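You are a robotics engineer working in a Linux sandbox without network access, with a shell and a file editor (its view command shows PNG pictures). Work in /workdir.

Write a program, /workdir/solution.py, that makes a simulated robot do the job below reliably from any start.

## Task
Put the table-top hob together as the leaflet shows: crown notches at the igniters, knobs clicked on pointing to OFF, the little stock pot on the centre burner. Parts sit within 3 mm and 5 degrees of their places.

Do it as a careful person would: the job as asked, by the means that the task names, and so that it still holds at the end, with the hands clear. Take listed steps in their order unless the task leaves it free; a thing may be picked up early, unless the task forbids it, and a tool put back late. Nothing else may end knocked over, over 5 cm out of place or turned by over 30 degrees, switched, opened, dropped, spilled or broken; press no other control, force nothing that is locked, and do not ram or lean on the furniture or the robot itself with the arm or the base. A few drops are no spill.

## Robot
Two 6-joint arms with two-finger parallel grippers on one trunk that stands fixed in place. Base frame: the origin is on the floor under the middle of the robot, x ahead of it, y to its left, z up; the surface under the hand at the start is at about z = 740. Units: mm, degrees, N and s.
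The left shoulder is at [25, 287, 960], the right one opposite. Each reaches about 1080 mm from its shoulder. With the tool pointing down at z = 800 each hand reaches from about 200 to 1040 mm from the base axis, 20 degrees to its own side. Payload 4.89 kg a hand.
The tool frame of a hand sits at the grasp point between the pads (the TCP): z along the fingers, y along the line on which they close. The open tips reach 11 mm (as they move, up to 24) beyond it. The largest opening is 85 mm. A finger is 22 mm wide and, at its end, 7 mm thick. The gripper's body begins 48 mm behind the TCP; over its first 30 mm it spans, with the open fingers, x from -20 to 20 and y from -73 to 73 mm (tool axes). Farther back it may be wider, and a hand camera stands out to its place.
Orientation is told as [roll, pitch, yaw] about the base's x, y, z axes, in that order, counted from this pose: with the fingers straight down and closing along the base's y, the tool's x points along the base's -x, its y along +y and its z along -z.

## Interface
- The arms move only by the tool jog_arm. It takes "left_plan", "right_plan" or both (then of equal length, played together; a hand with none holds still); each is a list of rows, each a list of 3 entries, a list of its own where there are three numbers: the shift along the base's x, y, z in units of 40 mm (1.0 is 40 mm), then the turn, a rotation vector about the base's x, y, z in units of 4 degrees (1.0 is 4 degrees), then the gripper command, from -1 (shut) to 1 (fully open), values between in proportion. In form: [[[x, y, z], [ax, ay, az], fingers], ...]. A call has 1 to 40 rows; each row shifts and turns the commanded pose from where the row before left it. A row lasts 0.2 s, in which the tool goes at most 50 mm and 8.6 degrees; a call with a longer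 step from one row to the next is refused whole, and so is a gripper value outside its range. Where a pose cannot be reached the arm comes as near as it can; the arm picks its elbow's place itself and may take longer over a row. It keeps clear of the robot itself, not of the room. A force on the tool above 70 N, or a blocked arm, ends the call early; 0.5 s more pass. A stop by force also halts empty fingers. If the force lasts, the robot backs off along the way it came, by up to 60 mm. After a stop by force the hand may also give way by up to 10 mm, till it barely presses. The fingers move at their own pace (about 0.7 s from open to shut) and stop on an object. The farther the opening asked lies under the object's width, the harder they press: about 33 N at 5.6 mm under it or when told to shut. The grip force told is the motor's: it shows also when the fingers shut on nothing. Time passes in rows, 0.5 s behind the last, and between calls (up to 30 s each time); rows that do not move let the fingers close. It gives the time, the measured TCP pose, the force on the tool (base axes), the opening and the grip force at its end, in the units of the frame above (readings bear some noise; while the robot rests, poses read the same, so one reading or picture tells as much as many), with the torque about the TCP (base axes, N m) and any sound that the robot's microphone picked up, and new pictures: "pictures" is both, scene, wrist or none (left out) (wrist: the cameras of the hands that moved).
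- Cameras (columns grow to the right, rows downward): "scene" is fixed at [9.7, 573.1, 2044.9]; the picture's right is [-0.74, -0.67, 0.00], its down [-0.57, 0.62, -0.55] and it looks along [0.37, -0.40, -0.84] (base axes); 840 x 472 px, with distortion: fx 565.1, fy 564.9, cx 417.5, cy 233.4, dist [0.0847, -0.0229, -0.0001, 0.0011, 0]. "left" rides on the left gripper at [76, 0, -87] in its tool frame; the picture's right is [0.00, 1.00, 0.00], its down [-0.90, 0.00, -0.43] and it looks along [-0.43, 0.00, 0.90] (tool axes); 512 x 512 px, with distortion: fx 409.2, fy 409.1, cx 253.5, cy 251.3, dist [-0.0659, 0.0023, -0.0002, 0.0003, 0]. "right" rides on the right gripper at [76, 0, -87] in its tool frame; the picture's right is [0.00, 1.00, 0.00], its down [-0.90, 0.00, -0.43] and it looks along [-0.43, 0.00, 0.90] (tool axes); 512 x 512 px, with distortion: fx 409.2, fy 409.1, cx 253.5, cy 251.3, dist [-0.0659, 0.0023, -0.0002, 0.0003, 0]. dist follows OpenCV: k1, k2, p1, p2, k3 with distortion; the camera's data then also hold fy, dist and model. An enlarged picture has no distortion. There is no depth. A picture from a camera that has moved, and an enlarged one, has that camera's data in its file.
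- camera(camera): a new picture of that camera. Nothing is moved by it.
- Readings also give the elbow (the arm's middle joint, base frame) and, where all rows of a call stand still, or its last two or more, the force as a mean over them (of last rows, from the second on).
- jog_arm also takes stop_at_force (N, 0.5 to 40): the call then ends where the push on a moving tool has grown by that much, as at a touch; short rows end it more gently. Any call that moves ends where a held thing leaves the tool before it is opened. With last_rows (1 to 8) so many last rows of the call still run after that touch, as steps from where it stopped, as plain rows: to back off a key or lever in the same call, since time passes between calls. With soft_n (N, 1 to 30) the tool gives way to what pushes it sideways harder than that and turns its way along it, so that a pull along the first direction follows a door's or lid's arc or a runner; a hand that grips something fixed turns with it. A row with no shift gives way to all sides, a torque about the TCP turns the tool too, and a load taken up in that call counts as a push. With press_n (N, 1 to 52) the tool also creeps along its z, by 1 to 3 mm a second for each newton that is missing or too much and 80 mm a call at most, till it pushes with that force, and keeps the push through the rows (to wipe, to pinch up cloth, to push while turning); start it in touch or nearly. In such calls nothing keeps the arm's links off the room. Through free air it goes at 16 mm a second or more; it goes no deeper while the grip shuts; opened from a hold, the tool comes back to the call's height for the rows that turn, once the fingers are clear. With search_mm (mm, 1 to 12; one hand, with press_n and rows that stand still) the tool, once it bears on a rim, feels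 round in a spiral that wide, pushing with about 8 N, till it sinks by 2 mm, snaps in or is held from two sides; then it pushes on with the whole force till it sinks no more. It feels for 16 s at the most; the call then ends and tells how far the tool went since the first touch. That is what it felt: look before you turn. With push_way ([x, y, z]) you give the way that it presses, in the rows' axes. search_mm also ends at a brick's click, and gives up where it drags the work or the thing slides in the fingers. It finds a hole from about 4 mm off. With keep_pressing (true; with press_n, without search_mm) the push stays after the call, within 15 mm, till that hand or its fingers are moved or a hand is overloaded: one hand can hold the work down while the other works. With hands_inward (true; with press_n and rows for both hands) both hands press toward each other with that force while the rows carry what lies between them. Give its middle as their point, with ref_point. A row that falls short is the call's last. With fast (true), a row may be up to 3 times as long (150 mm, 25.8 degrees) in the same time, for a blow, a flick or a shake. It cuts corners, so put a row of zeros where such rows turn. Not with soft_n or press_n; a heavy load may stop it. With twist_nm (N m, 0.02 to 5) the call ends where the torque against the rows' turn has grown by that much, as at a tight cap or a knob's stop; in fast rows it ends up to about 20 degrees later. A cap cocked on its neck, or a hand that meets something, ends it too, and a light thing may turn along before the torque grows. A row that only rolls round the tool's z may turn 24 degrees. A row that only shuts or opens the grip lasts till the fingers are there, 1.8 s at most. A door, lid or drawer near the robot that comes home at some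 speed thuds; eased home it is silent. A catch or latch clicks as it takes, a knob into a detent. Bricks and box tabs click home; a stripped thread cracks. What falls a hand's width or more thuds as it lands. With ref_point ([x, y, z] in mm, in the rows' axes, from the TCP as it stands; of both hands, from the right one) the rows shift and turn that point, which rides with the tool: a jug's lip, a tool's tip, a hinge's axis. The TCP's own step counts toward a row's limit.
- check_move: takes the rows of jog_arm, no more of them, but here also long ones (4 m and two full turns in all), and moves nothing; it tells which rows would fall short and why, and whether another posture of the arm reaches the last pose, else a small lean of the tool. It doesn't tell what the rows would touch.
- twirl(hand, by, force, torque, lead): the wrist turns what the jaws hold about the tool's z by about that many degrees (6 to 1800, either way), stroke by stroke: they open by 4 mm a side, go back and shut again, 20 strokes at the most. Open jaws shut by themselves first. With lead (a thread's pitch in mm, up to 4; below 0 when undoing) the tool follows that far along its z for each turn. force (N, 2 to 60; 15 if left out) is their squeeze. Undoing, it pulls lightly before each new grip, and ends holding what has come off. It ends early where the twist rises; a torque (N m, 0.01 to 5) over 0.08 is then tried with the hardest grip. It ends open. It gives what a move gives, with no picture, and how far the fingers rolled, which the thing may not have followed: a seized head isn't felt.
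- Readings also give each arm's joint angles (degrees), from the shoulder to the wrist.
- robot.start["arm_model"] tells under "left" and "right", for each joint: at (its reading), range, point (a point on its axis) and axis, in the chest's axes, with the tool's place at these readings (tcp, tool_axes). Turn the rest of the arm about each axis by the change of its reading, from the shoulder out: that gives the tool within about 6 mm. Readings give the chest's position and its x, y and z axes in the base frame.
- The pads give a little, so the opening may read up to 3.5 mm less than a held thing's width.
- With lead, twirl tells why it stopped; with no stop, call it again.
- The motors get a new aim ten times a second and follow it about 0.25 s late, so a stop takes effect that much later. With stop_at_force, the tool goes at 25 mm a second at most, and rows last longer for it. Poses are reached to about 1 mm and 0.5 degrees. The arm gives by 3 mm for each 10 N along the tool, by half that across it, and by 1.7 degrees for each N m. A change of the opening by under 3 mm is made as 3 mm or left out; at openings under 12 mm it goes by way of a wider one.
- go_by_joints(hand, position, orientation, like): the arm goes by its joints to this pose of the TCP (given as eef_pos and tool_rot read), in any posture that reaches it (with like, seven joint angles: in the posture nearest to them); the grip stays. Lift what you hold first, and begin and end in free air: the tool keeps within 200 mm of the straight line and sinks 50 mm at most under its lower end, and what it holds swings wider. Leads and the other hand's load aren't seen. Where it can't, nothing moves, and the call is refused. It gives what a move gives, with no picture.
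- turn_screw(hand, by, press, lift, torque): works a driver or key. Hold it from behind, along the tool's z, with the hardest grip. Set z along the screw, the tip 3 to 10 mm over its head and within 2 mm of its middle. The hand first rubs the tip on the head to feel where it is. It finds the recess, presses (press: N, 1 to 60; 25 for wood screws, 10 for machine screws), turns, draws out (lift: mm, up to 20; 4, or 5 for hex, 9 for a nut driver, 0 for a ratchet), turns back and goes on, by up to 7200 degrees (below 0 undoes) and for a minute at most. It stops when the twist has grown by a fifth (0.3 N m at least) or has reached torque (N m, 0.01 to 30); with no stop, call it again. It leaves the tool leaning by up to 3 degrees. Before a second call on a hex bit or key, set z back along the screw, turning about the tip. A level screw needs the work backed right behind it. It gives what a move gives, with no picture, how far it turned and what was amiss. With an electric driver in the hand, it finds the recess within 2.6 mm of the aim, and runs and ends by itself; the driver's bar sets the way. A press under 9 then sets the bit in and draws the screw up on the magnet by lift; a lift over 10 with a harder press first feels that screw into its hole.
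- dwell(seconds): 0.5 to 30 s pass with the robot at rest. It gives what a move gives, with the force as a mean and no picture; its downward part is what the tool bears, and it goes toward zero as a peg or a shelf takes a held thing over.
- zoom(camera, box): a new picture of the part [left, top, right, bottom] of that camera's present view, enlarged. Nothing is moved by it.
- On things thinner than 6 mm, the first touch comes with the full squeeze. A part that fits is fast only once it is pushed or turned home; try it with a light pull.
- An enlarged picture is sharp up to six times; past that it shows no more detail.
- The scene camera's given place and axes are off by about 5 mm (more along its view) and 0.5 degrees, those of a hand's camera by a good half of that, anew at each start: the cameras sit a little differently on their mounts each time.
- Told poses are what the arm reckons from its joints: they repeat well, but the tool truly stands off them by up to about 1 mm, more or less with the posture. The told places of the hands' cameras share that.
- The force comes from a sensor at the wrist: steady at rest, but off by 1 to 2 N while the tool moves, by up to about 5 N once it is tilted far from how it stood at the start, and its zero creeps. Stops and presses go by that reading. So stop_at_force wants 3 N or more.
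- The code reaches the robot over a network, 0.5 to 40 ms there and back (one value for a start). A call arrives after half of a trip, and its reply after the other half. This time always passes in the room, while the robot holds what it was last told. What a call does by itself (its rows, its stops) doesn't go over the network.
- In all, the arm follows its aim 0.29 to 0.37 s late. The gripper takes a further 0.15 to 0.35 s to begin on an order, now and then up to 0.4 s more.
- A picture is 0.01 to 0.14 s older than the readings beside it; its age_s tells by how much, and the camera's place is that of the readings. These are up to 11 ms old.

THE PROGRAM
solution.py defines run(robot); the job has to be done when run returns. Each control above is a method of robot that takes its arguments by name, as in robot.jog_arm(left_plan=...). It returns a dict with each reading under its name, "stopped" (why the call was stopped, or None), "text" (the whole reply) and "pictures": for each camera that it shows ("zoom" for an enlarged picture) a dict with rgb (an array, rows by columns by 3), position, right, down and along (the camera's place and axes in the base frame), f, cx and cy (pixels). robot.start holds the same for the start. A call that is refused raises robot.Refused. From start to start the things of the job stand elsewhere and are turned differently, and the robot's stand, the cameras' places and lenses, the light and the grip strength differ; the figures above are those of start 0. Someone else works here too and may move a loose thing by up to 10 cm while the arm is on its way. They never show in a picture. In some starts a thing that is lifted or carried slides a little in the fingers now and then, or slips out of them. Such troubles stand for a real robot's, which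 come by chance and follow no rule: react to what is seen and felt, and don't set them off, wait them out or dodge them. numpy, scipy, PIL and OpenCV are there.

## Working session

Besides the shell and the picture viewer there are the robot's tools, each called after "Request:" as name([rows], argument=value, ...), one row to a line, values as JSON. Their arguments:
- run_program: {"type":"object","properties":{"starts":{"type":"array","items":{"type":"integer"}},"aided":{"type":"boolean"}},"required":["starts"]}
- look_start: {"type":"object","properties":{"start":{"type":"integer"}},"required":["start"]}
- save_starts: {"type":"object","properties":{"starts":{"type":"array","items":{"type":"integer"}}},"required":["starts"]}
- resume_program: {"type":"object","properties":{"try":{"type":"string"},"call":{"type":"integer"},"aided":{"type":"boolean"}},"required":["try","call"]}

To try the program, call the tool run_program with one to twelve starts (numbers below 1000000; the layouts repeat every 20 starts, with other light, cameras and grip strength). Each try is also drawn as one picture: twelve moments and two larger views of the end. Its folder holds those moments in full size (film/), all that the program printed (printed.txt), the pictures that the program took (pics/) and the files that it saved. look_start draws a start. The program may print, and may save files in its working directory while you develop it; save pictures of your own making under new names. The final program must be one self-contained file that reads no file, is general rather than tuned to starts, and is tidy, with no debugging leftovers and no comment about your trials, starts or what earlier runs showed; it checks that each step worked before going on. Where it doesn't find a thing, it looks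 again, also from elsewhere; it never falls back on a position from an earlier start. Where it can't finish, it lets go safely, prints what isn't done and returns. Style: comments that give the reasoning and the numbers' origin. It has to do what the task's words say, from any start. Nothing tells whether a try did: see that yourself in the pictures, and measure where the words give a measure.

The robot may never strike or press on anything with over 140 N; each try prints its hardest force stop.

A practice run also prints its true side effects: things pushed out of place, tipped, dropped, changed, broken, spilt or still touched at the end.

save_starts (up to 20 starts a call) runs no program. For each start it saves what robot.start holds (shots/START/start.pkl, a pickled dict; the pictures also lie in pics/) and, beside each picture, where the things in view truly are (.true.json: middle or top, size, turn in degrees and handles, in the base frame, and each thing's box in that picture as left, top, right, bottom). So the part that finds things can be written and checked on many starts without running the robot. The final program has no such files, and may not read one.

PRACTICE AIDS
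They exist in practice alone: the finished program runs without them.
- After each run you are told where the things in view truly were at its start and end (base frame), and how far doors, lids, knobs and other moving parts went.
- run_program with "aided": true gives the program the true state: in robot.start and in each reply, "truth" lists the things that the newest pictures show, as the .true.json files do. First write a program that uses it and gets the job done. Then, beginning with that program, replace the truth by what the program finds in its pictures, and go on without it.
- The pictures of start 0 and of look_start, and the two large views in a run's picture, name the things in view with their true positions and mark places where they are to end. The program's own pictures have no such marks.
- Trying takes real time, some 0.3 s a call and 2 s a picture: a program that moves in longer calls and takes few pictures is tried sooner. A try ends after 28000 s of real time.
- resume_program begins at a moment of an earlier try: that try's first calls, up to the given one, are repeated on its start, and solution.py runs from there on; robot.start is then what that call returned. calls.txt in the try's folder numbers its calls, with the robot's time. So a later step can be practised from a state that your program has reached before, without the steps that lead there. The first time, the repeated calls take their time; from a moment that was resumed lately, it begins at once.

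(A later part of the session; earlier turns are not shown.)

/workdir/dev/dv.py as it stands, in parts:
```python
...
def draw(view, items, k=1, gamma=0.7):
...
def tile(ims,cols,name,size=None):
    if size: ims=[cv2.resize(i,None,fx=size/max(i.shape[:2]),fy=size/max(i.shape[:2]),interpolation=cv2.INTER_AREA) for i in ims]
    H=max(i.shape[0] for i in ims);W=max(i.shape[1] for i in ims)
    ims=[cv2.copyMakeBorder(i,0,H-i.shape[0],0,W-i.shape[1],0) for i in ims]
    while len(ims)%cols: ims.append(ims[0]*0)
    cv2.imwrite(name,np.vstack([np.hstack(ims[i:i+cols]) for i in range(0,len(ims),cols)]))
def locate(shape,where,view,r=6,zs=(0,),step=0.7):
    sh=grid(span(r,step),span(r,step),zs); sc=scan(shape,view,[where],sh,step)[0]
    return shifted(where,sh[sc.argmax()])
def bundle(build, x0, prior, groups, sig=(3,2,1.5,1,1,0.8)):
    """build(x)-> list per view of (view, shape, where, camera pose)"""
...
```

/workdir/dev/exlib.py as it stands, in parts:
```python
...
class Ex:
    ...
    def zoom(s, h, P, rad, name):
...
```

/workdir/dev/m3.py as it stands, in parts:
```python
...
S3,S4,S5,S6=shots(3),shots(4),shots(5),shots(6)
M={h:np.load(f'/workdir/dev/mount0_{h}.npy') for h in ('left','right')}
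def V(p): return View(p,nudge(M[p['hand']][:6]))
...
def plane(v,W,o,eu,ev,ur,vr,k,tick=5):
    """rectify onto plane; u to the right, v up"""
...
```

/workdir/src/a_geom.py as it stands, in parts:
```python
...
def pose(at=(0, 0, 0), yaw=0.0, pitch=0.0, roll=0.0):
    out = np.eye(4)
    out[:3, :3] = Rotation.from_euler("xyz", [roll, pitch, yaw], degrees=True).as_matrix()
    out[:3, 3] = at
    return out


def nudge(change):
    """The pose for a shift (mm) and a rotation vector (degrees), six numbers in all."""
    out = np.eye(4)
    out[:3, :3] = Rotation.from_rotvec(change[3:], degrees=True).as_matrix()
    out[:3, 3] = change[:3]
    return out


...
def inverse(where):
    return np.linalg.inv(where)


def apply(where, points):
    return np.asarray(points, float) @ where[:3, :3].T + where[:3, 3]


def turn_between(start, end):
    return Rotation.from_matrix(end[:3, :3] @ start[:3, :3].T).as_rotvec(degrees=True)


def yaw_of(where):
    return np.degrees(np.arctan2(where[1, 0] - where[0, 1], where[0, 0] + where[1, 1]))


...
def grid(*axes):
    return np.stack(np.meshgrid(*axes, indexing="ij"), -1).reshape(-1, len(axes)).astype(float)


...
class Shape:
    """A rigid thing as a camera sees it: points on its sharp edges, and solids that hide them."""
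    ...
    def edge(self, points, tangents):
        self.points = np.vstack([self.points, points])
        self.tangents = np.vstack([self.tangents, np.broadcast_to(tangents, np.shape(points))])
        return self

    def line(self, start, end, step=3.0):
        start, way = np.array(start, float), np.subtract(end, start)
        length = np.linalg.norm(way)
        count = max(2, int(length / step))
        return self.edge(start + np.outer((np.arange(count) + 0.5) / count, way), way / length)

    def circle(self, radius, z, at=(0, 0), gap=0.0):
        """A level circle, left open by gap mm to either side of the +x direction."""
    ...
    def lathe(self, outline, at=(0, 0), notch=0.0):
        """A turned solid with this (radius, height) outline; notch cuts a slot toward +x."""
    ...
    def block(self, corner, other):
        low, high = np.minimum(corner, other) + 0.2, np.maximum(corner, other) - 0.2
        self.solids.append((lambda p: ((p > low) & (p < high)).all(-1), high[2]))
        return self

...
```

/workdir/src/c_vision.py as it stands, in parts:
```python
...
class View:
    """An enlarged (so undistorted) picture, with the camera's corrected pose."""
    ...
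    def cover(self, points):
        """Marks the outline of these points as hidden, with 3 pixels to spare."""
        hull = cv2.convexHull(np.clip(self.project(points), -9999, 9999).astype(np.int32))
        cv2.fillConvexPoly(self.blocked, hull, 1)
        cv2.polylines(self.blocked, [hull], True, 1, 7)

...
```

View /workdir/pics/m.png

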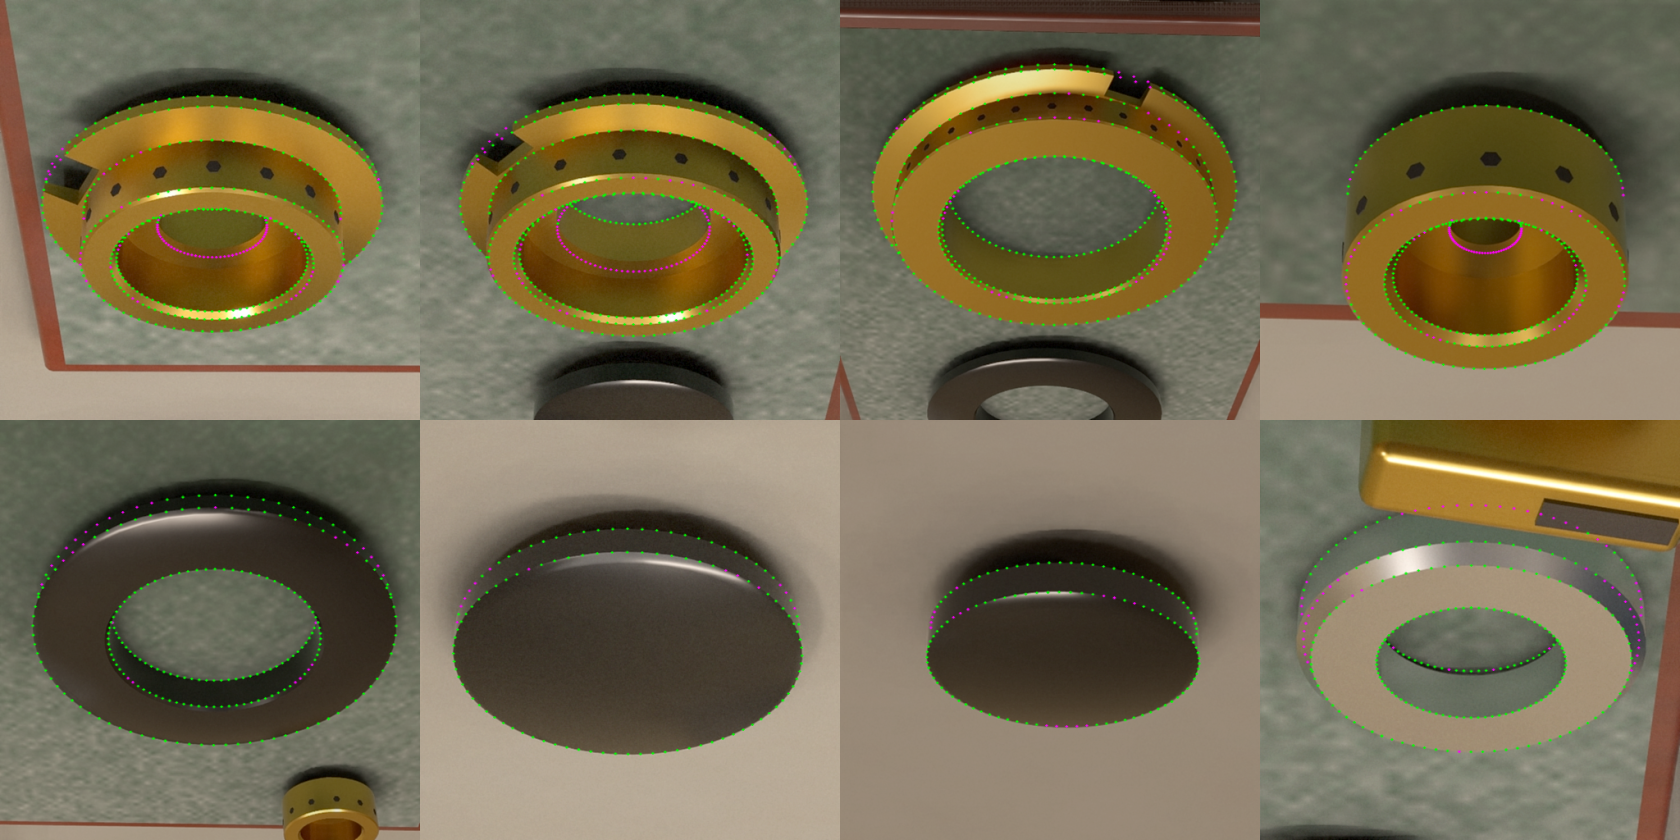

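```bash
cd /workdir; cat > dev/m5.py <<'EOF'
__name__='x'
exec(open('/workdir/dev/m3.py').read())
def tip(w): return 11+np.sqrt(57.5**2-(w/2-5.6)**2)-44
ims=[]
# (name, grip width, tip height above part's foot, x offset, half width)
for nm,w,zt,dx,hw in (('small',42,11.5,0,32),('scov',48,4,0,32),('bez',44,2,0,32),('knob',9,19,0,32),('inner',33,7,0,32),('icov',38,4,0,32),('big',17,11.5,-41,0),('ring',20,3,-40,0)):
    p=S6[nm+'_side']; v=V(p); sg=1 if p['hand']=='right' else -1
    W=pose((600+dx,-sg*60,1000-tip(w)-zt))
    if hw: ims.append(plane(v,W,(0,0,0),(1,0,0),(0,0,1),(-hw,hw),(-3,34 if nm=='knob' else 22),9))
    else: ims.append(plane(v,W,(0,0,0),(1,0,0),(0,0,1),(-60,-60+64),(-3,22),9))
ims.append(ims[3][:108]); ims[3]=ims[3][108:]
tile(ims,3,'/workdir/pics/m.png'); a=cv2.imread('/workdir/pics/m.png')
W=pose((880,-407.4,740.9),-3)
ims=[plane(V(S4['p0']),W,(0,0,127),(0,-1,0),(1,0,0),(-120,120),(-90,90),3,10),plane(V(S4['p1']),W,(0,0,0),(0,-1,0),(0,0,1),(-120,120),(-10,170),3,10)]
b=np.hstack(ims)
k=plane(V(S3['knob0']),pose((457,-361,749.9),-75),(0,0,30),(0,-1,0),(1,0,0),(-22,22),(-27,27),6.4,5)
b=np.hstack([b,cv2.copyMakeBorder(k,0,b.shape[0]-k.shape[0],0,0,0)])
W=max(a.shape[1],b.shape[1]); pad=lambda i:cv2.copyMakeBorder(i,0,0,0,W-i.shape[1],0)
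cv2.imwrite('/workdir/pics/m.png',np.vstack([pad(a),pad(b)]))
EOF
time python3 dev/m5.py 2>&1
```

```text
real	0m0.977s
user	0m0.959s
sys	0m0.149s
```

View /workdir/pics/m.png

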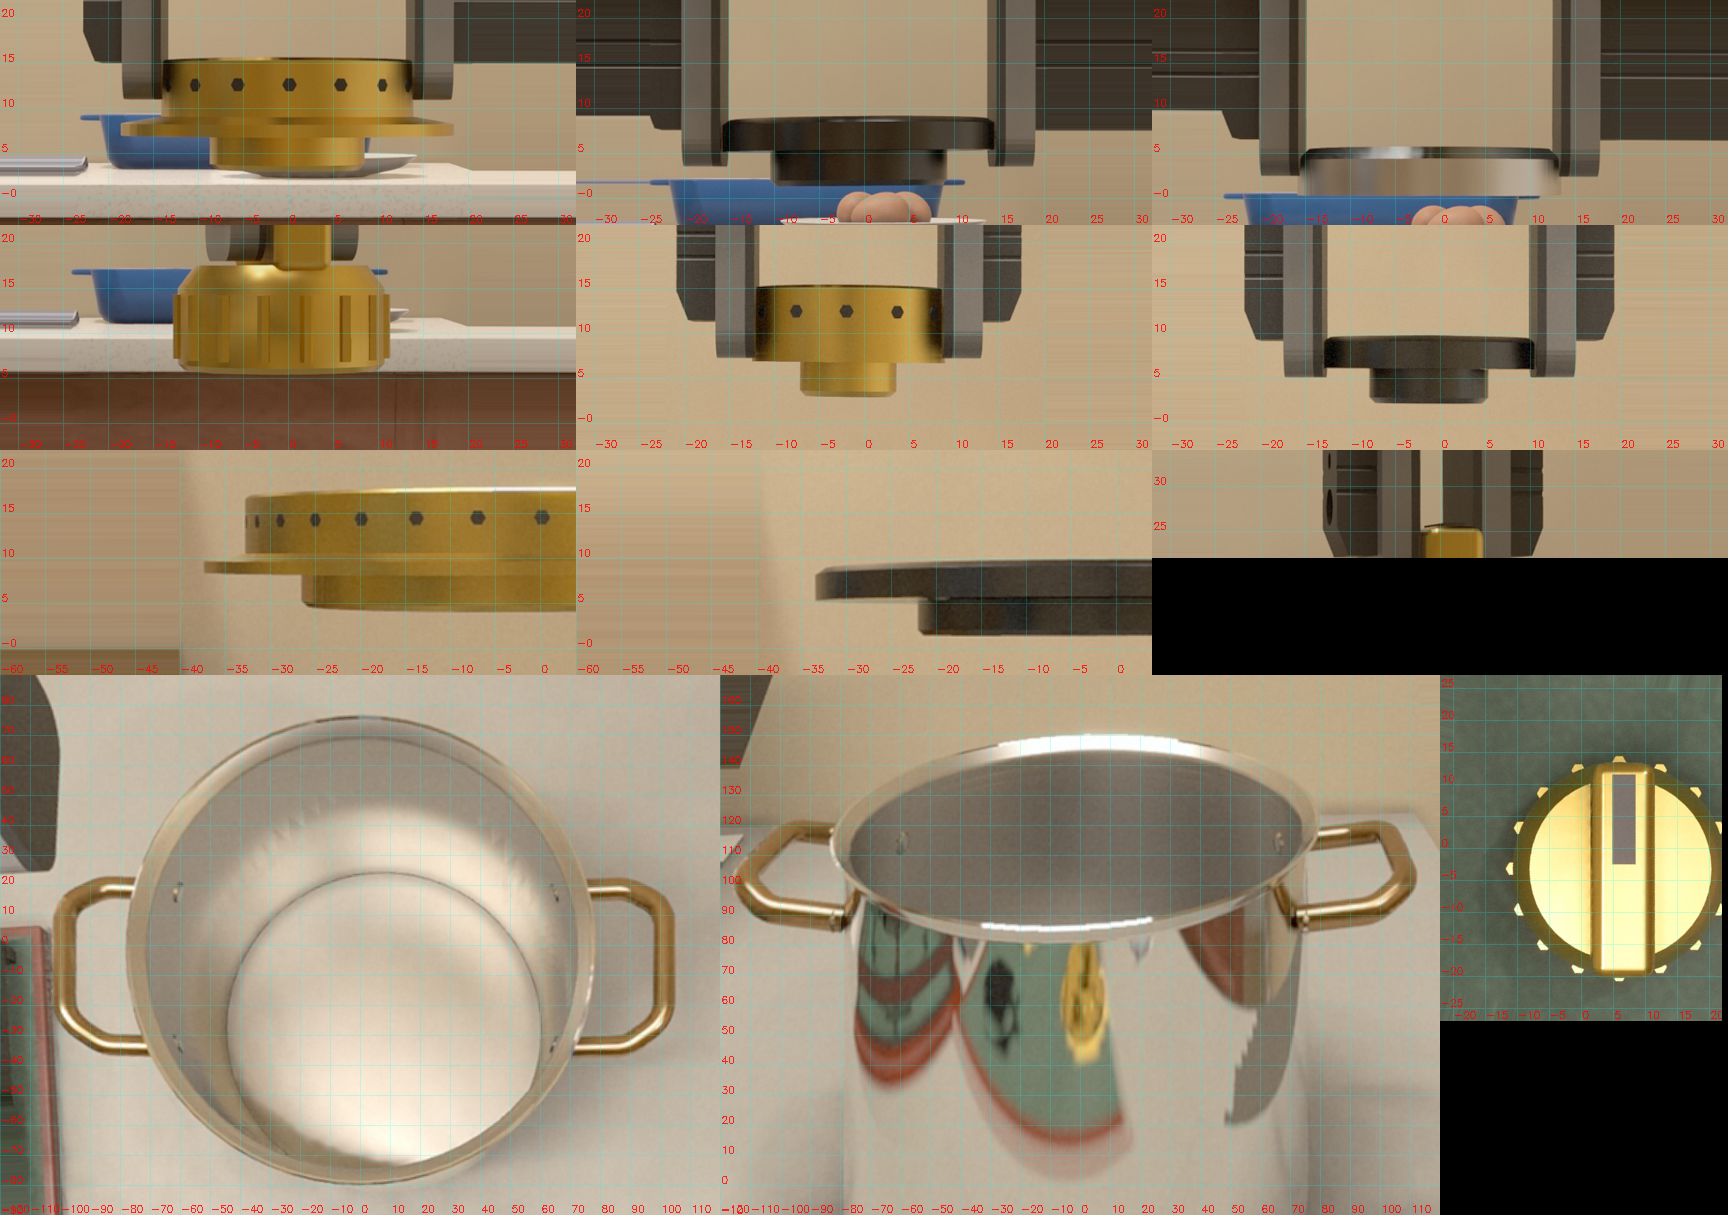

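```bash
cd /workdir; cat > dev/m6.py <<'EOF'
__name__='x'
exec(open('/workdir/dev/m3.py').read())
Hr=pose((pose((588,20,800))@nudge(M['right'][6:]))[:3,3])
def run_fit(name,mk,D,W,vs,posep=(1,1,.3,.01,.01,.5),Ws=None):
    names=list(D); x0=np.r_[np.zeros(6),[D[k] for k in names]]
    def build(x):
        s=mk(dict(zip(names,x[6:]))); return [(v,s,(Ws[i] if Ws else W)@nudge(x[:6]),v.pose) for i,v in enumerate(vs)]
    x,rms,sd=bundle(build,x0,np.r_[posep,[1.5]*len(names)],None,sig=(4,3,2,2,1.5,1,1,.8))
    print(name,x[:6],round(rms,2),{k:round(float(a),2) for k,a in zip(names,x[6:])})
    return [draw(v,[(s,w)]) for v,s,w,c in build(x)]
def L(s,a,b,n=20):
    a=np.array(a,float);b=np.array(b,float); s.edge(a+np.outer((np.arange(n)+.5)/n,b-a),(b-a)/np.linalg.norm(b-a))
def circ(s,r,z,n=80,at=(0,0)):
    a=np.arange(n)*2*np.pi/n
    s.edge(np.c_[at[0]+r*np.cos(a),at[1]+r*np.sin(a),z+0*a],np.c_[-np.sin(a),np.cos(a),0*a])
def bar(s,x0,x1,y0,y1,z0,z1,n=20,low=True):
    s.block((x0,y0,z0),(x1,y1,z1))
    for z in (z0,z1) if low else (z1,):
        if abs(x1-x0)>abs(y1-y0):
            for y in (y0,y1): L(s,(x0,y,z),(x1,y,z),n)
        else:
            for x in (x0,x1): L(s,(x,y0,z),(x,y1,z),n)
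def rails(d):
    s=Shape(); bar(s,d['f0'],d['f1'],-245,245,0,d['h'],60); bar(s,d['b0'],d['b1'],-245,245,0,d['h'],60)
    for g in (-1,1):
        bar(s,-98,98,g*d['d0'],g*d['d1'],0,d['h'],40); bar(s,-98,98,g*d['s0'],g*d['s1'],0,d['h'],40)
    L(s,(d['e'],-245,0),(d['e'],245,0),60)
    return s
vs=[V(S5[f'cal_left{i}']) for i in range(8)]+[V(S3['hob_top']),V(S3['hob_kc1']),V(S3['hob_c1'])]+[V(S4[k]) for k in ('h0','h1','h2')]
i1=run_fit('rails',rails,dict(f0=-105,f1=-101,b0=101,b1=112,d0=91,d1=95,s0=239,s1=250,h=6,e=-178),H,vs,[.01]*6)
def grate(d):
    s=Shape()
    for g in (-1,1):
        bar(s,-d['L'],d['L'],g*d['Wi'],g*d['W'],d['z0'],d['z1'],40); bar(s,g*d['Li'],g*d['L'],-d['Wi'],d['Wi'],d['z0'],d['z1'],40)
        bar(s,g*d['tip'],g*d['ex'],-d['t'],d['t'],38,d['top'],low=False); bar(s,-d['t'],d['t'],g*d['tip'],g*d['ey'],38,d['top'],low=False)
        for e in ('tip','ex'): L(s,(g*d[e],-2,d['top']),(g*d[e],2,d['top']),4)
        for e in ('tip','ey'): L(s,(-2,g*d[e],d['top']),(2,g*d[e],d['top']),4)
    if 'ri' in d:
        s.lathe([(d['ri'],d['r0']),(d['ro'],d['r0']),(d['ro'],d['r1']),(d['ri'],d['r1'])])
        for r in ('ri','ro'):
            for z in ('r0','r1'): circ(s,d[r],d[z])
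    return s
i2=run_fit('side',grate,dict(L=99,Li=91,W=70,Wi=62,z0=14,z1=23,tip=34,ex=95,ey=66,t=3.3,top=45),pose((824.6,217,749)),[V(S4[k]) for k in ('g0','g1','g2')])
i3=run_fit('centre',grate,dict(L=99,Li=91,W=89,Wi=81,z0=14,z1=23,tip=37,ex=95,ey=85,t=3.3,top=45,ri=66,ro=72,r0=31,r1=40),pose((824.6,-154.5,749.9)),[V(S4[k]) for k in ('c0','c1')])
def pot(d):
    s=Shape().lathe([(0,0),(75,0),(75,122),(78,126),(77,127),(72,121),(72,4),(0,4)])
    for r,z in (('r1','z1'),('r2','z2'),('r3','z3'),('r4','z4')): circ(s,d[r],d[z],120)
    for g in (-1,1):
        for o in (-1,1):
            L(s,(-14,g*(d['hy']+o*d['ht']),d['hz']),(14,g*(d['hy']+o*d['ht']),d['hz']),12)
            for k in (-1,1): L(s,(k*(d['hx']+o*d['ht']),g*78,d['hz']),(k*(d['hx']+o*d['ht']),g*92,d['hz']),8)
    return s
i4=run_fit('pot',pot,dict(r1=78.5,z1=126,r2=72.5,z2=121,r3=72,z3=4,r4=75,z4=0.5,hy=107,ht=3.7,hx=27.5,hz=111),pose((879.6,-407.4,740.9),-3),[V(S4[k]) for k in ('p0','p1')],(1,1,.1,.01,.01,1))
def knob(d):
    s=Shape().lathe([(0,0),(17,0),(17,13),(14.5,18),(0,18)]).block((-17,-5,18),(17,5,30))
    circ(s,d['r0'],d['z0'],64);circ(s,d['r1'],d['z1'],64);circ(s,d['r2'],d['z2'],64)
    for g in (-1,1):
        L(s,(-15,g*d['w'],d['zt']),(15,g*d['w'],d['zt']));L(s,(g*d['l'],-4,d['zt']),(g*d['l'],4,d['zt']),8);L(s,(-13,g*d['w'],d['z2']),(13,g*d['w'],d['z2']))
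        L(s,(d['m0'],g*d['mw'],d['zm']),(d['m1'],g*d['mw'],d['zm']),12)
    for e in ('m0','m1'): L(s,(d[e],-1.5,d['zm']),(d[e],1.5,d['zm']),4)
    return s
D=dict(r0=17,z0=.7,r1=17,z1=13,r2=14.5,z2=18,w=5,l=16.5,zt=29,m0=1,m1=15,mw=1.8,zm=30.3)
vs=[V(S3[k]) for k in ('knob0','knob1')]; W=locate(knob(D),pose((454,-367,749.9),-75),vs[0],6,(0,),.3); W,_=fit(knob(D),W,vs[:1],[1,1,0,0,0,3],.6); print(W[:3,3],yaw_of(W))
i5=run_fit('knob',knob,D,W,vs,(1,1,.1,.01,.01,1))
tile([i1[8],i1[11],i2[0],i3[1],i4[0],i4[1],i5[0],i5[1]],4,'/workdir/pics/m.png',430)
EOF
time python3 dev/m6.py 2>&1
```

```text
rails [ 0.   -0.02 -0.02  0.02 -0.04 -0.  ] 0.52 {'f0': -104.86, 'f1': -101.49, 'b0': 100.95, 'b1': 111.74, 'd0': 91.09, 'd1': 94.7, 's0': 238.44, 's1': 250.08, 'h': 5.89, 'e': -177.37}
side [ 0.06  0.26 -0.05  0.01  0.01  0.03] 0.5 {'L': 98.43, 'Li': 91.15, 'W': 69.71, 'Wi': 62.6, 'z0': 13.73, 'z1': 22.62, 'tip': 34.31, 'ex': 93.69, 'ey': 65.4, 't': 3.15, 'top': 44.4}
centre [-0.17  0.43  0.02  0.    0.    0.02] 0.49 {'L': 98.92, 'Li': 92.05, 'W': 88.85, 'Wi': 81.74, 'z0': 12.96, 'z1': 22.0, 'tip': 37.4, 'ex': 93.58, 'ey': 83.99, 't': 3.05, 'top': 44.49, 'ri': 66.25, 'ro': 72.39, 'r0': 32.82, 'r1': 41.14}
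pot [-0.07  0.52 -0.02  0.   -0.   -0.16] 0.59 {'r1': 78.78, 'z1': 124.54, 'r2': 72.06, 'z2': 121.27, 'r3': 72.0, 'z3': 4.0, 'r4': 74.12, 'z4': -0.23, 'hy': 107.54, 'ht': 2.47, 'hx': 27.84, 'hz': 108.28}
[ 450.17 -360.99  749.9 ] -75.18916722668216
knob [-0.05  0.01 -0.   -0.   -0.   -0.04] 0.44 {'r0': 16.85, 'z0': -0.71, 'r1': 16.97, 'z1': 12.56, 'r2': 14.61, 'z2': 18.15, 'w': 4.95, 'l': 16.32, 'zt': 29.94, 'm0': 0.92, 'm1': 14.79, 'mw': 1.82, 'zm': 30.64}
real	0m3.445s
user	0m4.559s
sys	0m0.485s
```

View /workdir/pics/m.png

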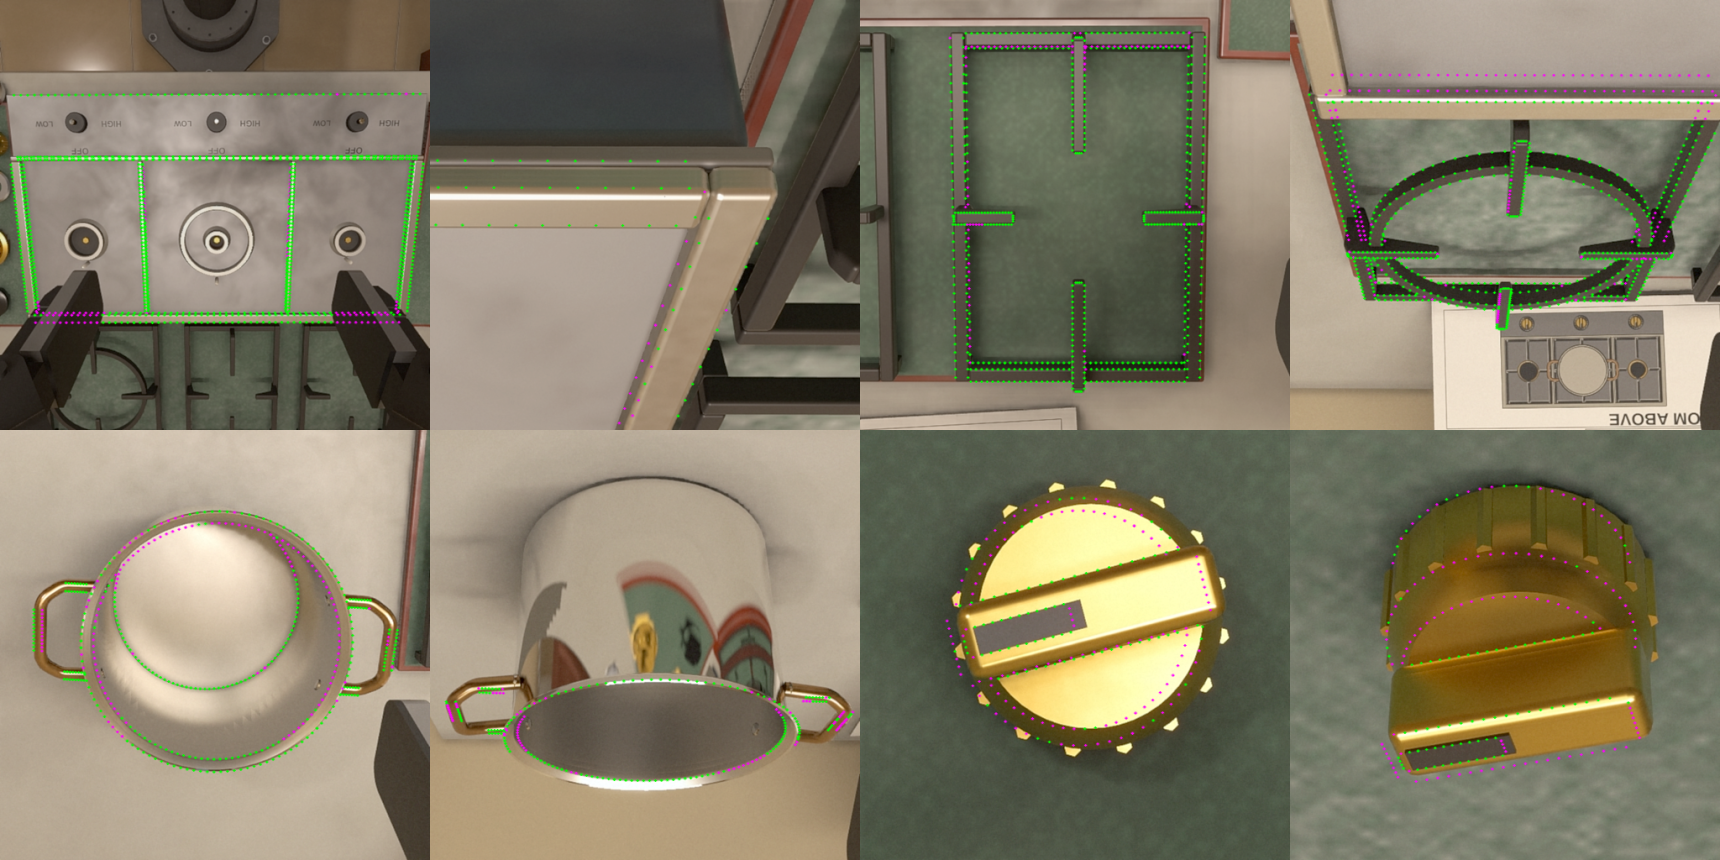

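```bash
cd /workdir; cat > src/b_parts.py <<'EOF'


# ---------------------------------------------------------------- the kit
# All sizes are mm, measured in enlarged hand-camera pictures. A part's frame lies in the middle of
# its foot, with z up and x toward its notch or pointer. The hob's frame lies on its plate at the
# centre burner, with x toward the igniters and y toward the small burner.

TABLE = 740.0
TRAY = 9.0  # the felt lies this far over the table
PLATE = 63.0  # and the hob's plate this far
PITCH = 167.0  # from burner to burner, and from spindle to spindle
PANEL = -145.0  # x of the spindles
NOTCH = 5.3  # half the width of a crown's notch


def cup(radius, bore, height, at=(0, 0)):
    """A burner's cup: a tube with a 4 x 3 mm cone at its foot and a 1 mm lead-in."""
    rims = [(radius + 4, 0), (radius, 3.1), (radius, height), (bore + 1, height), (bore, height - 1)]
    shape = Shape().lathe(rims + [(bore, 0)], at)
    for r, z in rims:
        shape.circle(r, z, at)
    return shape


def collar():
    """The black collar with the spindle on it."""
    rims = [(11.95, 0), (11.95, 7.8), (11, 8.8), (2, 19)]
    shape = Shape().lathe([(0, 0)] + rims[:3] + [(3, 8.8), (3, 17.5), (2, 19), (0, 19)])
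    for r, z in rims:
        shape.circle(r, z)
    return shape


def bar(shape, corner, other, lower_edges=True, step=4.0):
    """Adds a level bar and its long edges."""
    (x0, y0, z0), (x1, y1, z1) = corner, other
    for z in (z0, z1) if lower_edges else (z1,):
        if abs(x1 - x0) > abs(y1 - y0):
            shape.line((x0, y0, z), (x1, y0, z), step).line((x0, y1, z), (x1, y1, z), step)
        else:
            shape.line((x0, y0, z), (x0, y1, z), step).line((x1, y0, z), (x1, y1, z), step)
    return shape.block(corner, other)


CUPS = {"small": (19, 14, 10, (0, PITCH)), "medium": (24, 19, 10, (0, -PITCH)),
        "big": (45, 40, 10, (0, 0)), "inner": (14, 9, 15, (0, 0))}
RAILS = [((-105, -250, 0), (-101.3, 250, 6)), ((101, -250, 0), (112, 250, 6))] + [
    ((-101, side * inner, 0), (101, side * outer, 6))
    for side in (-1, 1) for inner, outer in ((91, 94.8), (238.6, 250))]
SPINDLES = [pose((PANEL, side * PITCH, 0)) for side in (1, 0, -1)]


def hob_shape(with_cups=True):
    shape = Shape()
    for sizes in CUPS.values() if with_cups else ():
        shape.add(cup(*sizes))
    for where in SPINDLES:
        shape.add(collar(), where)
    for rail in RAILS:
        bar(shape, *rail, step=10.0)
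    return shape.line((-177.5, -245, 0), (-177.5, 245, 0), 8.0)


def crown_shape(spigot, bore, head, skirt=None, recess=None):
    """A 19 mm high crown: 6 mm of spigot, then the skirt with its notch, then the head."""
    mouth = recess or bore
    outer = [(skirt, 5.8), (skirt, 8), (head, 9.2)] if skirt else [(head, 6)]
    top = [(head - 0.15, 18.8), (mouth + 1, 19), (mouth, 18)]
    floor = [(recess, 10), (bore, 10)] if recess else []
    shape = Shape().lathe([(bore, 0), (spigot, 0), (spigot, 6)] + outer + top + floor)
    for r, z in outer:
        shape.circle(r, z, gap=NOTCH + 0.5 if skirt else 0)
    for r, z in top + floor[1:] + [(bore, 0)]:
        shape.circle(r, z)
    for y in (-NOTCH, NOTCH) if skirt else ():
        shape.line((np.sqrt(head**2 - y**2) + 0.7, y, 9), (np.sqrt(skirt**2 - y**2) - 0.3, y, 8), 0.5)
    return shape


def cover_shape(radius, spigot, hole=0.0):
    """A cover: 6 mm of spigot under a slightly domed disc."""
    rims = [(radius - 0.15, 5.9), (radius, 10.7)] + ([(hole, 10.9), (hole, 0.4)] if hole else [])
    shape = Shape().lathe([(hole, 0), (spigot, 0), (spigot, 6)] + rims[:2] + [(hole, 11.2)])
    for r, z in rims:
        shape.circle(r, z)
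    return shape


def bezel_shape():
    rims = [(22.5, 0), (22.45, 6.4), (21, 8), (12.45, 8), (12.45, 0.9)]
    shape = Shape().lathe(rims)
    for r, z in rims:
        shape.circle(r, z)
    return shape


def knob_shape():
    """A ribbed drum under a blade, whose +x half bears the dark pointer."""
    shape = Shape().lathe([(0, 0), (17, 0), (17, 13.5), (14.5, 18), (0, 18)])
    shape.block((-16.8, -5, 17), (16.8, 5, 30)).circle(16.9, 0.7).circle(14.5, 18)
    for angle in np.arange(16) * 22.5:
        rib = pose(yaw=angle)
        shape.edge(apply(rib, [(18.1, -0.3, 13), (18.1, 0.3, 13)]), rib[:3, 1])
    for side in (-1, 1):
        shape.line((-15, side * 4.95, 29.4), (15, side * 4.95, 29.4), 1.5)
        shape.line((side * 16.6, -4, 29.4), (side * 16.6, 4, 29.4), 1.0)
        shape.line((-13, side * 5, 18), (13, side * 5, 18), 2.0)
    mark = [(1, -1.8, 30.4), (15, -1.8, 30.4), (15, 1.8, 30.4), (1, 1.8, 30.4)]
    for start, end in zip(mark, mark[1:] + mark[:1]):
        shape.line(start, end, 0.8)
    return shape


def grate_bars(half, tip):
    """The frame's four bars and the four raised fingers, as pairs of corners."""
    frame, fingers = [], []
    for s in (-1, 1):
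        frame += [((-98.7, s * (half - 7.3), 13.5), (98.7, s * (half - 0.2), 22.4)),
                  ((s * 91.5, 7.3 - half, 13.5), (s * 98.7, half - 7.3, 22.4))]
        fingers += [((s * tip, -3.1, 38), (s * 93.7, 3.1, 44.5)),
                    ((-3.1, s * tip, 38), (3.1, s * (half - 4.8), 44.5))]
    return frame, fingers


def grate_shape(half, tip, ringed):
    shape = Shape()
    frame, fingers = grate_bars(half, tip)
    for corners in frame:
        bar(shape, *corners)
    for corners in fingers:
        bar(shape, *corners, lower_edges=False, step=2.5)
    for s in (-tip, tip):
        shape.line((s, -2, 44.5), (s, 2, 44.5), 1.0).line((-2, s, 44.5), (2, s, 44.5), 1.0)
    if ringed:
        rims = [(66.2, 32.8), (72.3, 32.8), (72.3, 41.1), (66.2, 41.1)]
        shape.lathe(rims)
        for r, z in rims:
            shape.circle(r, z)
    return shape


def pot_shape():
    """Only the rim, the floor's edge and the handles: the wall mirrors the room."""
    shape = Shape().lathe([(0, 0), (74.5, 0), (74.5, 121), (78.7, 125), (77, 126.5), (72, 121),
                           (72, 4), (0, 4)])
    shape.circle(78.7, 125).circle(72.1, 121.3).circle(72, 4)
    for side, edge in itertools.product((-1, 1), (-3.6, 3.6)):
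        shape.line((-14, side * (107.3 + edge), 111), (14, side * (107.3 + edge), 111), 1.5)
        for x in (-27.5 - edge, 27.5 + edge):
            shape.line((x, side * 79, 111), (x, side * 93, 111), 1.5)
    return shape
EOF
cat > src/d_arm.py <<'EOF'


# ---------------------------------------------------------------- the arms
# A hand's frame lies at the TCP and is the one its tool_rot tells: z runs up the gripper, y along
# the closing line, and the camera stands out toward -x.

LENS = pose((-76, 0, 87), pitch=-25.5) @ pose(yaw=90, roll=180)  # the camera in the hand's frame
FULL = 85.0  # widest opening


def tip_depth(opening):
    """How far the tips reach past the TCP: 11 mm when open, and they swing on 57.5 mm links."""
    return np.sqrt(57.5**2 - (opening / 2 - 5.6) ** 2) - 33.2


def hand_boxes(opening):
    """The gripper as boxes (x, y and z ranges), measured with the other hand's camera."""
    half, tip = opening / 2, -tip_depth(opening)
    finger = [((-11, 11), (half, half + 7), (tip, tip + 38)),  # pad
              ((-7.5, 7.5), (half + 7, half + 14), (tip + 6, tip + 40)),  # its back
              ((-15, 15), (half - 1, half + 33), (tip + 38, tip + 62)),  # knuckle
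              ((-20, 20), (min(half, 12), max(half + 33, 62)), (tip + 46, 95))]  # links
    other = [(x, (-y[1], -y[0]), z) for x, y, z in finger]
    body = [((-20, 20), (-45, 45), (48, 150)), ((-38, 54), (-38, 38), (70, 150))]
    return finger + other, body + [((-96, -38), (-15, 15), (68, 110))]  # and the camera


class Arm:
    """One arm with its camera. Every move is reckoned from the measured pose."""

    def __init__(self, robot, side):
        self.robot, self.side = robot, side
        self.sign = 1 if side == "left" else -1
        self.mount = np.eye(4)  # how the camera sits off its told place
        self.order = FULL  # the opening asked for
        self.take_in(robot.start)
        model = robot.start["arm_model"][side]
        point, axis = np.array(model["point"]), np.array(model["axis"])
        flat = point - np.outer(point @ axis[1], axis[1])  # the joints in the arm's own plane
        self.base = np.array(robot.start["chest position"]) + point[0]
        self.offset = (point[6] - point[0]) @ axis[1]
        self.links = np.linalg.norm(flat[[3, 4, 6]] - flat[[1, 3, 4]], axis=1)
        self.hand = np.linalg.norm(model["tcp"] - point[6]) + 100  # 100 mm to the wrist's centre
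        self.links[2] = np.linalg.norm(np.cross(point[6] - point[5], axis[6]))

    def take_in(self, reply):
        roll, pitch, yaw = reply[self.side + "_tool_rot"]
        self.at = pose(reply[self.side + "_eef_pos"], yaw, pitch, roll)
        self.opening = reply[self.side + "_grip_width"]
        self.force = np.array(reply[self.side + "_contact_force"])
        self.reply = reply
        return reply

    def posture(self, where):
        """For the elbow-up posture: heading of the arm's plane, wrist roll, and spare reach."""
        wrist = where[:3, 3] + self.hand * where[:3, 2] - self.base
        radius = max(np.hypot(*wrist[:2]), abs(self.offset) + 1)
        heading = np.arctan2(wrist[1], wrist[0]) - np.arcsin(self.offset / radius)
        across = np.array([-np.sin(heading), np.cos(heading), 0])
        outward = np.cross(across, where[:3, 2])
        outward /= np.linalg.norm(outward)
        stretch = np.linalg.norm(wrist - self.links[2] * outward - self.offset * across)
        roll = np.arctan2(-outward @ where[:3, 1], outward @ where[:3, 0])
        # Under 170 mm the elbow is folded to its stop.
        return np.degrees(heading), np.degrees(roll), min(self.links[:2].sum() - stretch, stretch - 170)

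    def reaches(self, where, spare=8.0):
        """The last joint ends at 175 degrees, and a nearly straight elbow moves badly."""
        _, roll, left_over = self.posture(where)
        return abs(roll) < 166 and left_over > spare

    def steps(self, start, end, stride):
        """Poses along a straight line, eased in and out, the wrist rolling the way it can."""
        (heading, roll, _), (end_heading, end_roll, _) = self.posture(start), self.posture(end)
        spin = end_heading + end_roll - heading - roll
        rest = turn_between(start, pose(yaw=-spin) @ end)
        way = end[:3, 3] - start[:3, 3]
        rows = max(np.linalg.norm(way) / stride, (abs(spin) + np.linalg.norm(rest)) / 8.0)
        count = int(np.ceil(rows)) + (2 if rows > 1 else 0) or 1
        pace = np.minimum(np.minimum(np.arange(count), np.arange(count)[::-1]) + 1, 3)
        poses = []
        for share in np.cumsum(pace) / pace.sum():
            where = pose(yaw=share * spin) @ nudge(np.r_[0, 0, 0, share * rest]) @ start
            where[:3, 3] = start[:3, 3] + share * way
            poses.append(where)
        return poses

    def jog(self, rows, **options):
        plan = [[[float(v) / 40 for v in shift], [float(v) / 4 for v in turn],
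                 float(np.clip(2 * self.order / FULL - 1, -1, 1))] for shift, turn in rows]
        return self.take_in(self.robot.jog_arm(**{self.side + "_plan": plan}, pictures="none", **options))

    def move(self, *targets, stride=45.0, rest=0, **options):
        """Through these poses in turn. Returns why it was stopped, or None."""
        poses = [self.at]
        for target in targets:
            poses += self.steps(poses[-1], target, stride)
        rows = [(b[:3, 3] - a[:3, 3], turn_between(a, b)) for a, b in zip(poses, poses[1:])]
        rows += [STILL] * rest
        for first in range(0, len(rows), 40):
            stopped = self.jog(rows[first:first + 40], **options)["stopped"]
            if stopped:
                return stopped
        return None

    def grip(self, opening):
        self.order = opening
        self.jog([STILL] * 2)

    def picture(self, point, radius):
        """An enlarged picture that shows radius mm around the point, with the fingers masked."""
        lens = self.robot.start["pictures"][self.side]
        x, y, depth = apply(inverse(self.at @ LENS @ self.mount), point)
        side = lens["rgb"].shape[0]
        half = np.clip(lens["f"] * radius / max(depth, 1.0), side / 12, side / 2)  # sharp to 6 times
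        middle = np.array([lens["cx"], lens["cy"]]) + lens["f"] * np.array([x, y]) / max(depth, 1.0)
        corner = np.round(np.clip(middle - half, 0, side - int(2 * half))).astype(int)
        box = [int(v) for v in (*corner, *(corner + int(2 * half)))]
        reply = self.take_in(self.robot.zoom(camera=self.side, box=box))
        view = View(reply["pictures"]["zoom"], self.mount)
        for ranges in hand_boxes(self.opening)[0]:
            view.cover(apply(self.at, grid(*ranges)))
        return view


STILL = (np.zeros(3), np.zeros(3))
EOF
cat > dev/t1.py <<'EOF'
exec(open('/workdir/dev/dv.py').read())
class R: start=pickle.load(open('/workdir/shots/0/start.pkl','rb'))
for s in ('left','right'):
    a=Arm(R,s); print(a.base,a.offset,a.links,a.hand,a.posture(a.at)); 
    p=R.start['pictures'][s]; print((a.at@LENS)[:3].T, p['right'],p['down'],p['along'],p['position'])
a=Arm(R,'left'); print(a.posture(pose((779.7,20.8,1050.6),-.2,-44.8)), a.posture(pose((862,383.6,866.2),0,23.4)), a.posture(pose((806.2,208.5,1004.3),0,21.4)))
m=R.start['arm_model']['left'];print(m['point'])
EOF
python3 dev/t1.py
```

```text
[ 60.2 419.8 960.1] -133.9594 [425.03 392.    99.99] 242.0 (np.float64(-14.863947597683126), np.float64(14.863947597683126), np.float64(279.2881979609234))
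[[   0.      1.      0.  ]
 [   0.9    -0.      0.43]
 [   0.43   -0.     -0.9 ]
 [ 463.1   154.1  1126.6 ]] [-0.  1.  0.] [0.9  0.   0.43] [ 0.43  0.   -0.9 ] [ 462.   154.2 1126.7]
[  60.2 -420.2  960.1] 134.06502000000003 [424.98 391.93 100.  ] 242.00017605622892 (np.float64(-7.616100952110524), np.float64(7.716104098418297), np.float64(285.180325656739))
[[  -0.      1.      0.  ]
 [   0.9     0.      0.43]
 [   0.43    0.     -0.9 ]
 [ 450.25 -347.08 1203.67]] [-0.  1.  0.] [0.9  0.   0.43] [ 0.43  0.   -0.9 ] [ 449.5 -347.  1204.4]
(np.float64(-24.578886443117785), np.float64(17.825731039648755), np.float64(194.83564629638272)) (np.float64(6.264309377070179), np.float64(-5.752707483818228), np.float64(2.8198203042366004)) (np.float64(-5.257707617022515), np.float64(4.8970467284837405), np.float64(0.5633176384368426))
[[60.0, 420.0, 0.0], [24.5, 286.6, 0.0], [24.5, 286.6, 0.0], [108.7, 399.8, 421.8], [475.0, 302.4, 321.8], [442.4, 179.7, 321.8], [539.0, 154.0, 221.7]]
```

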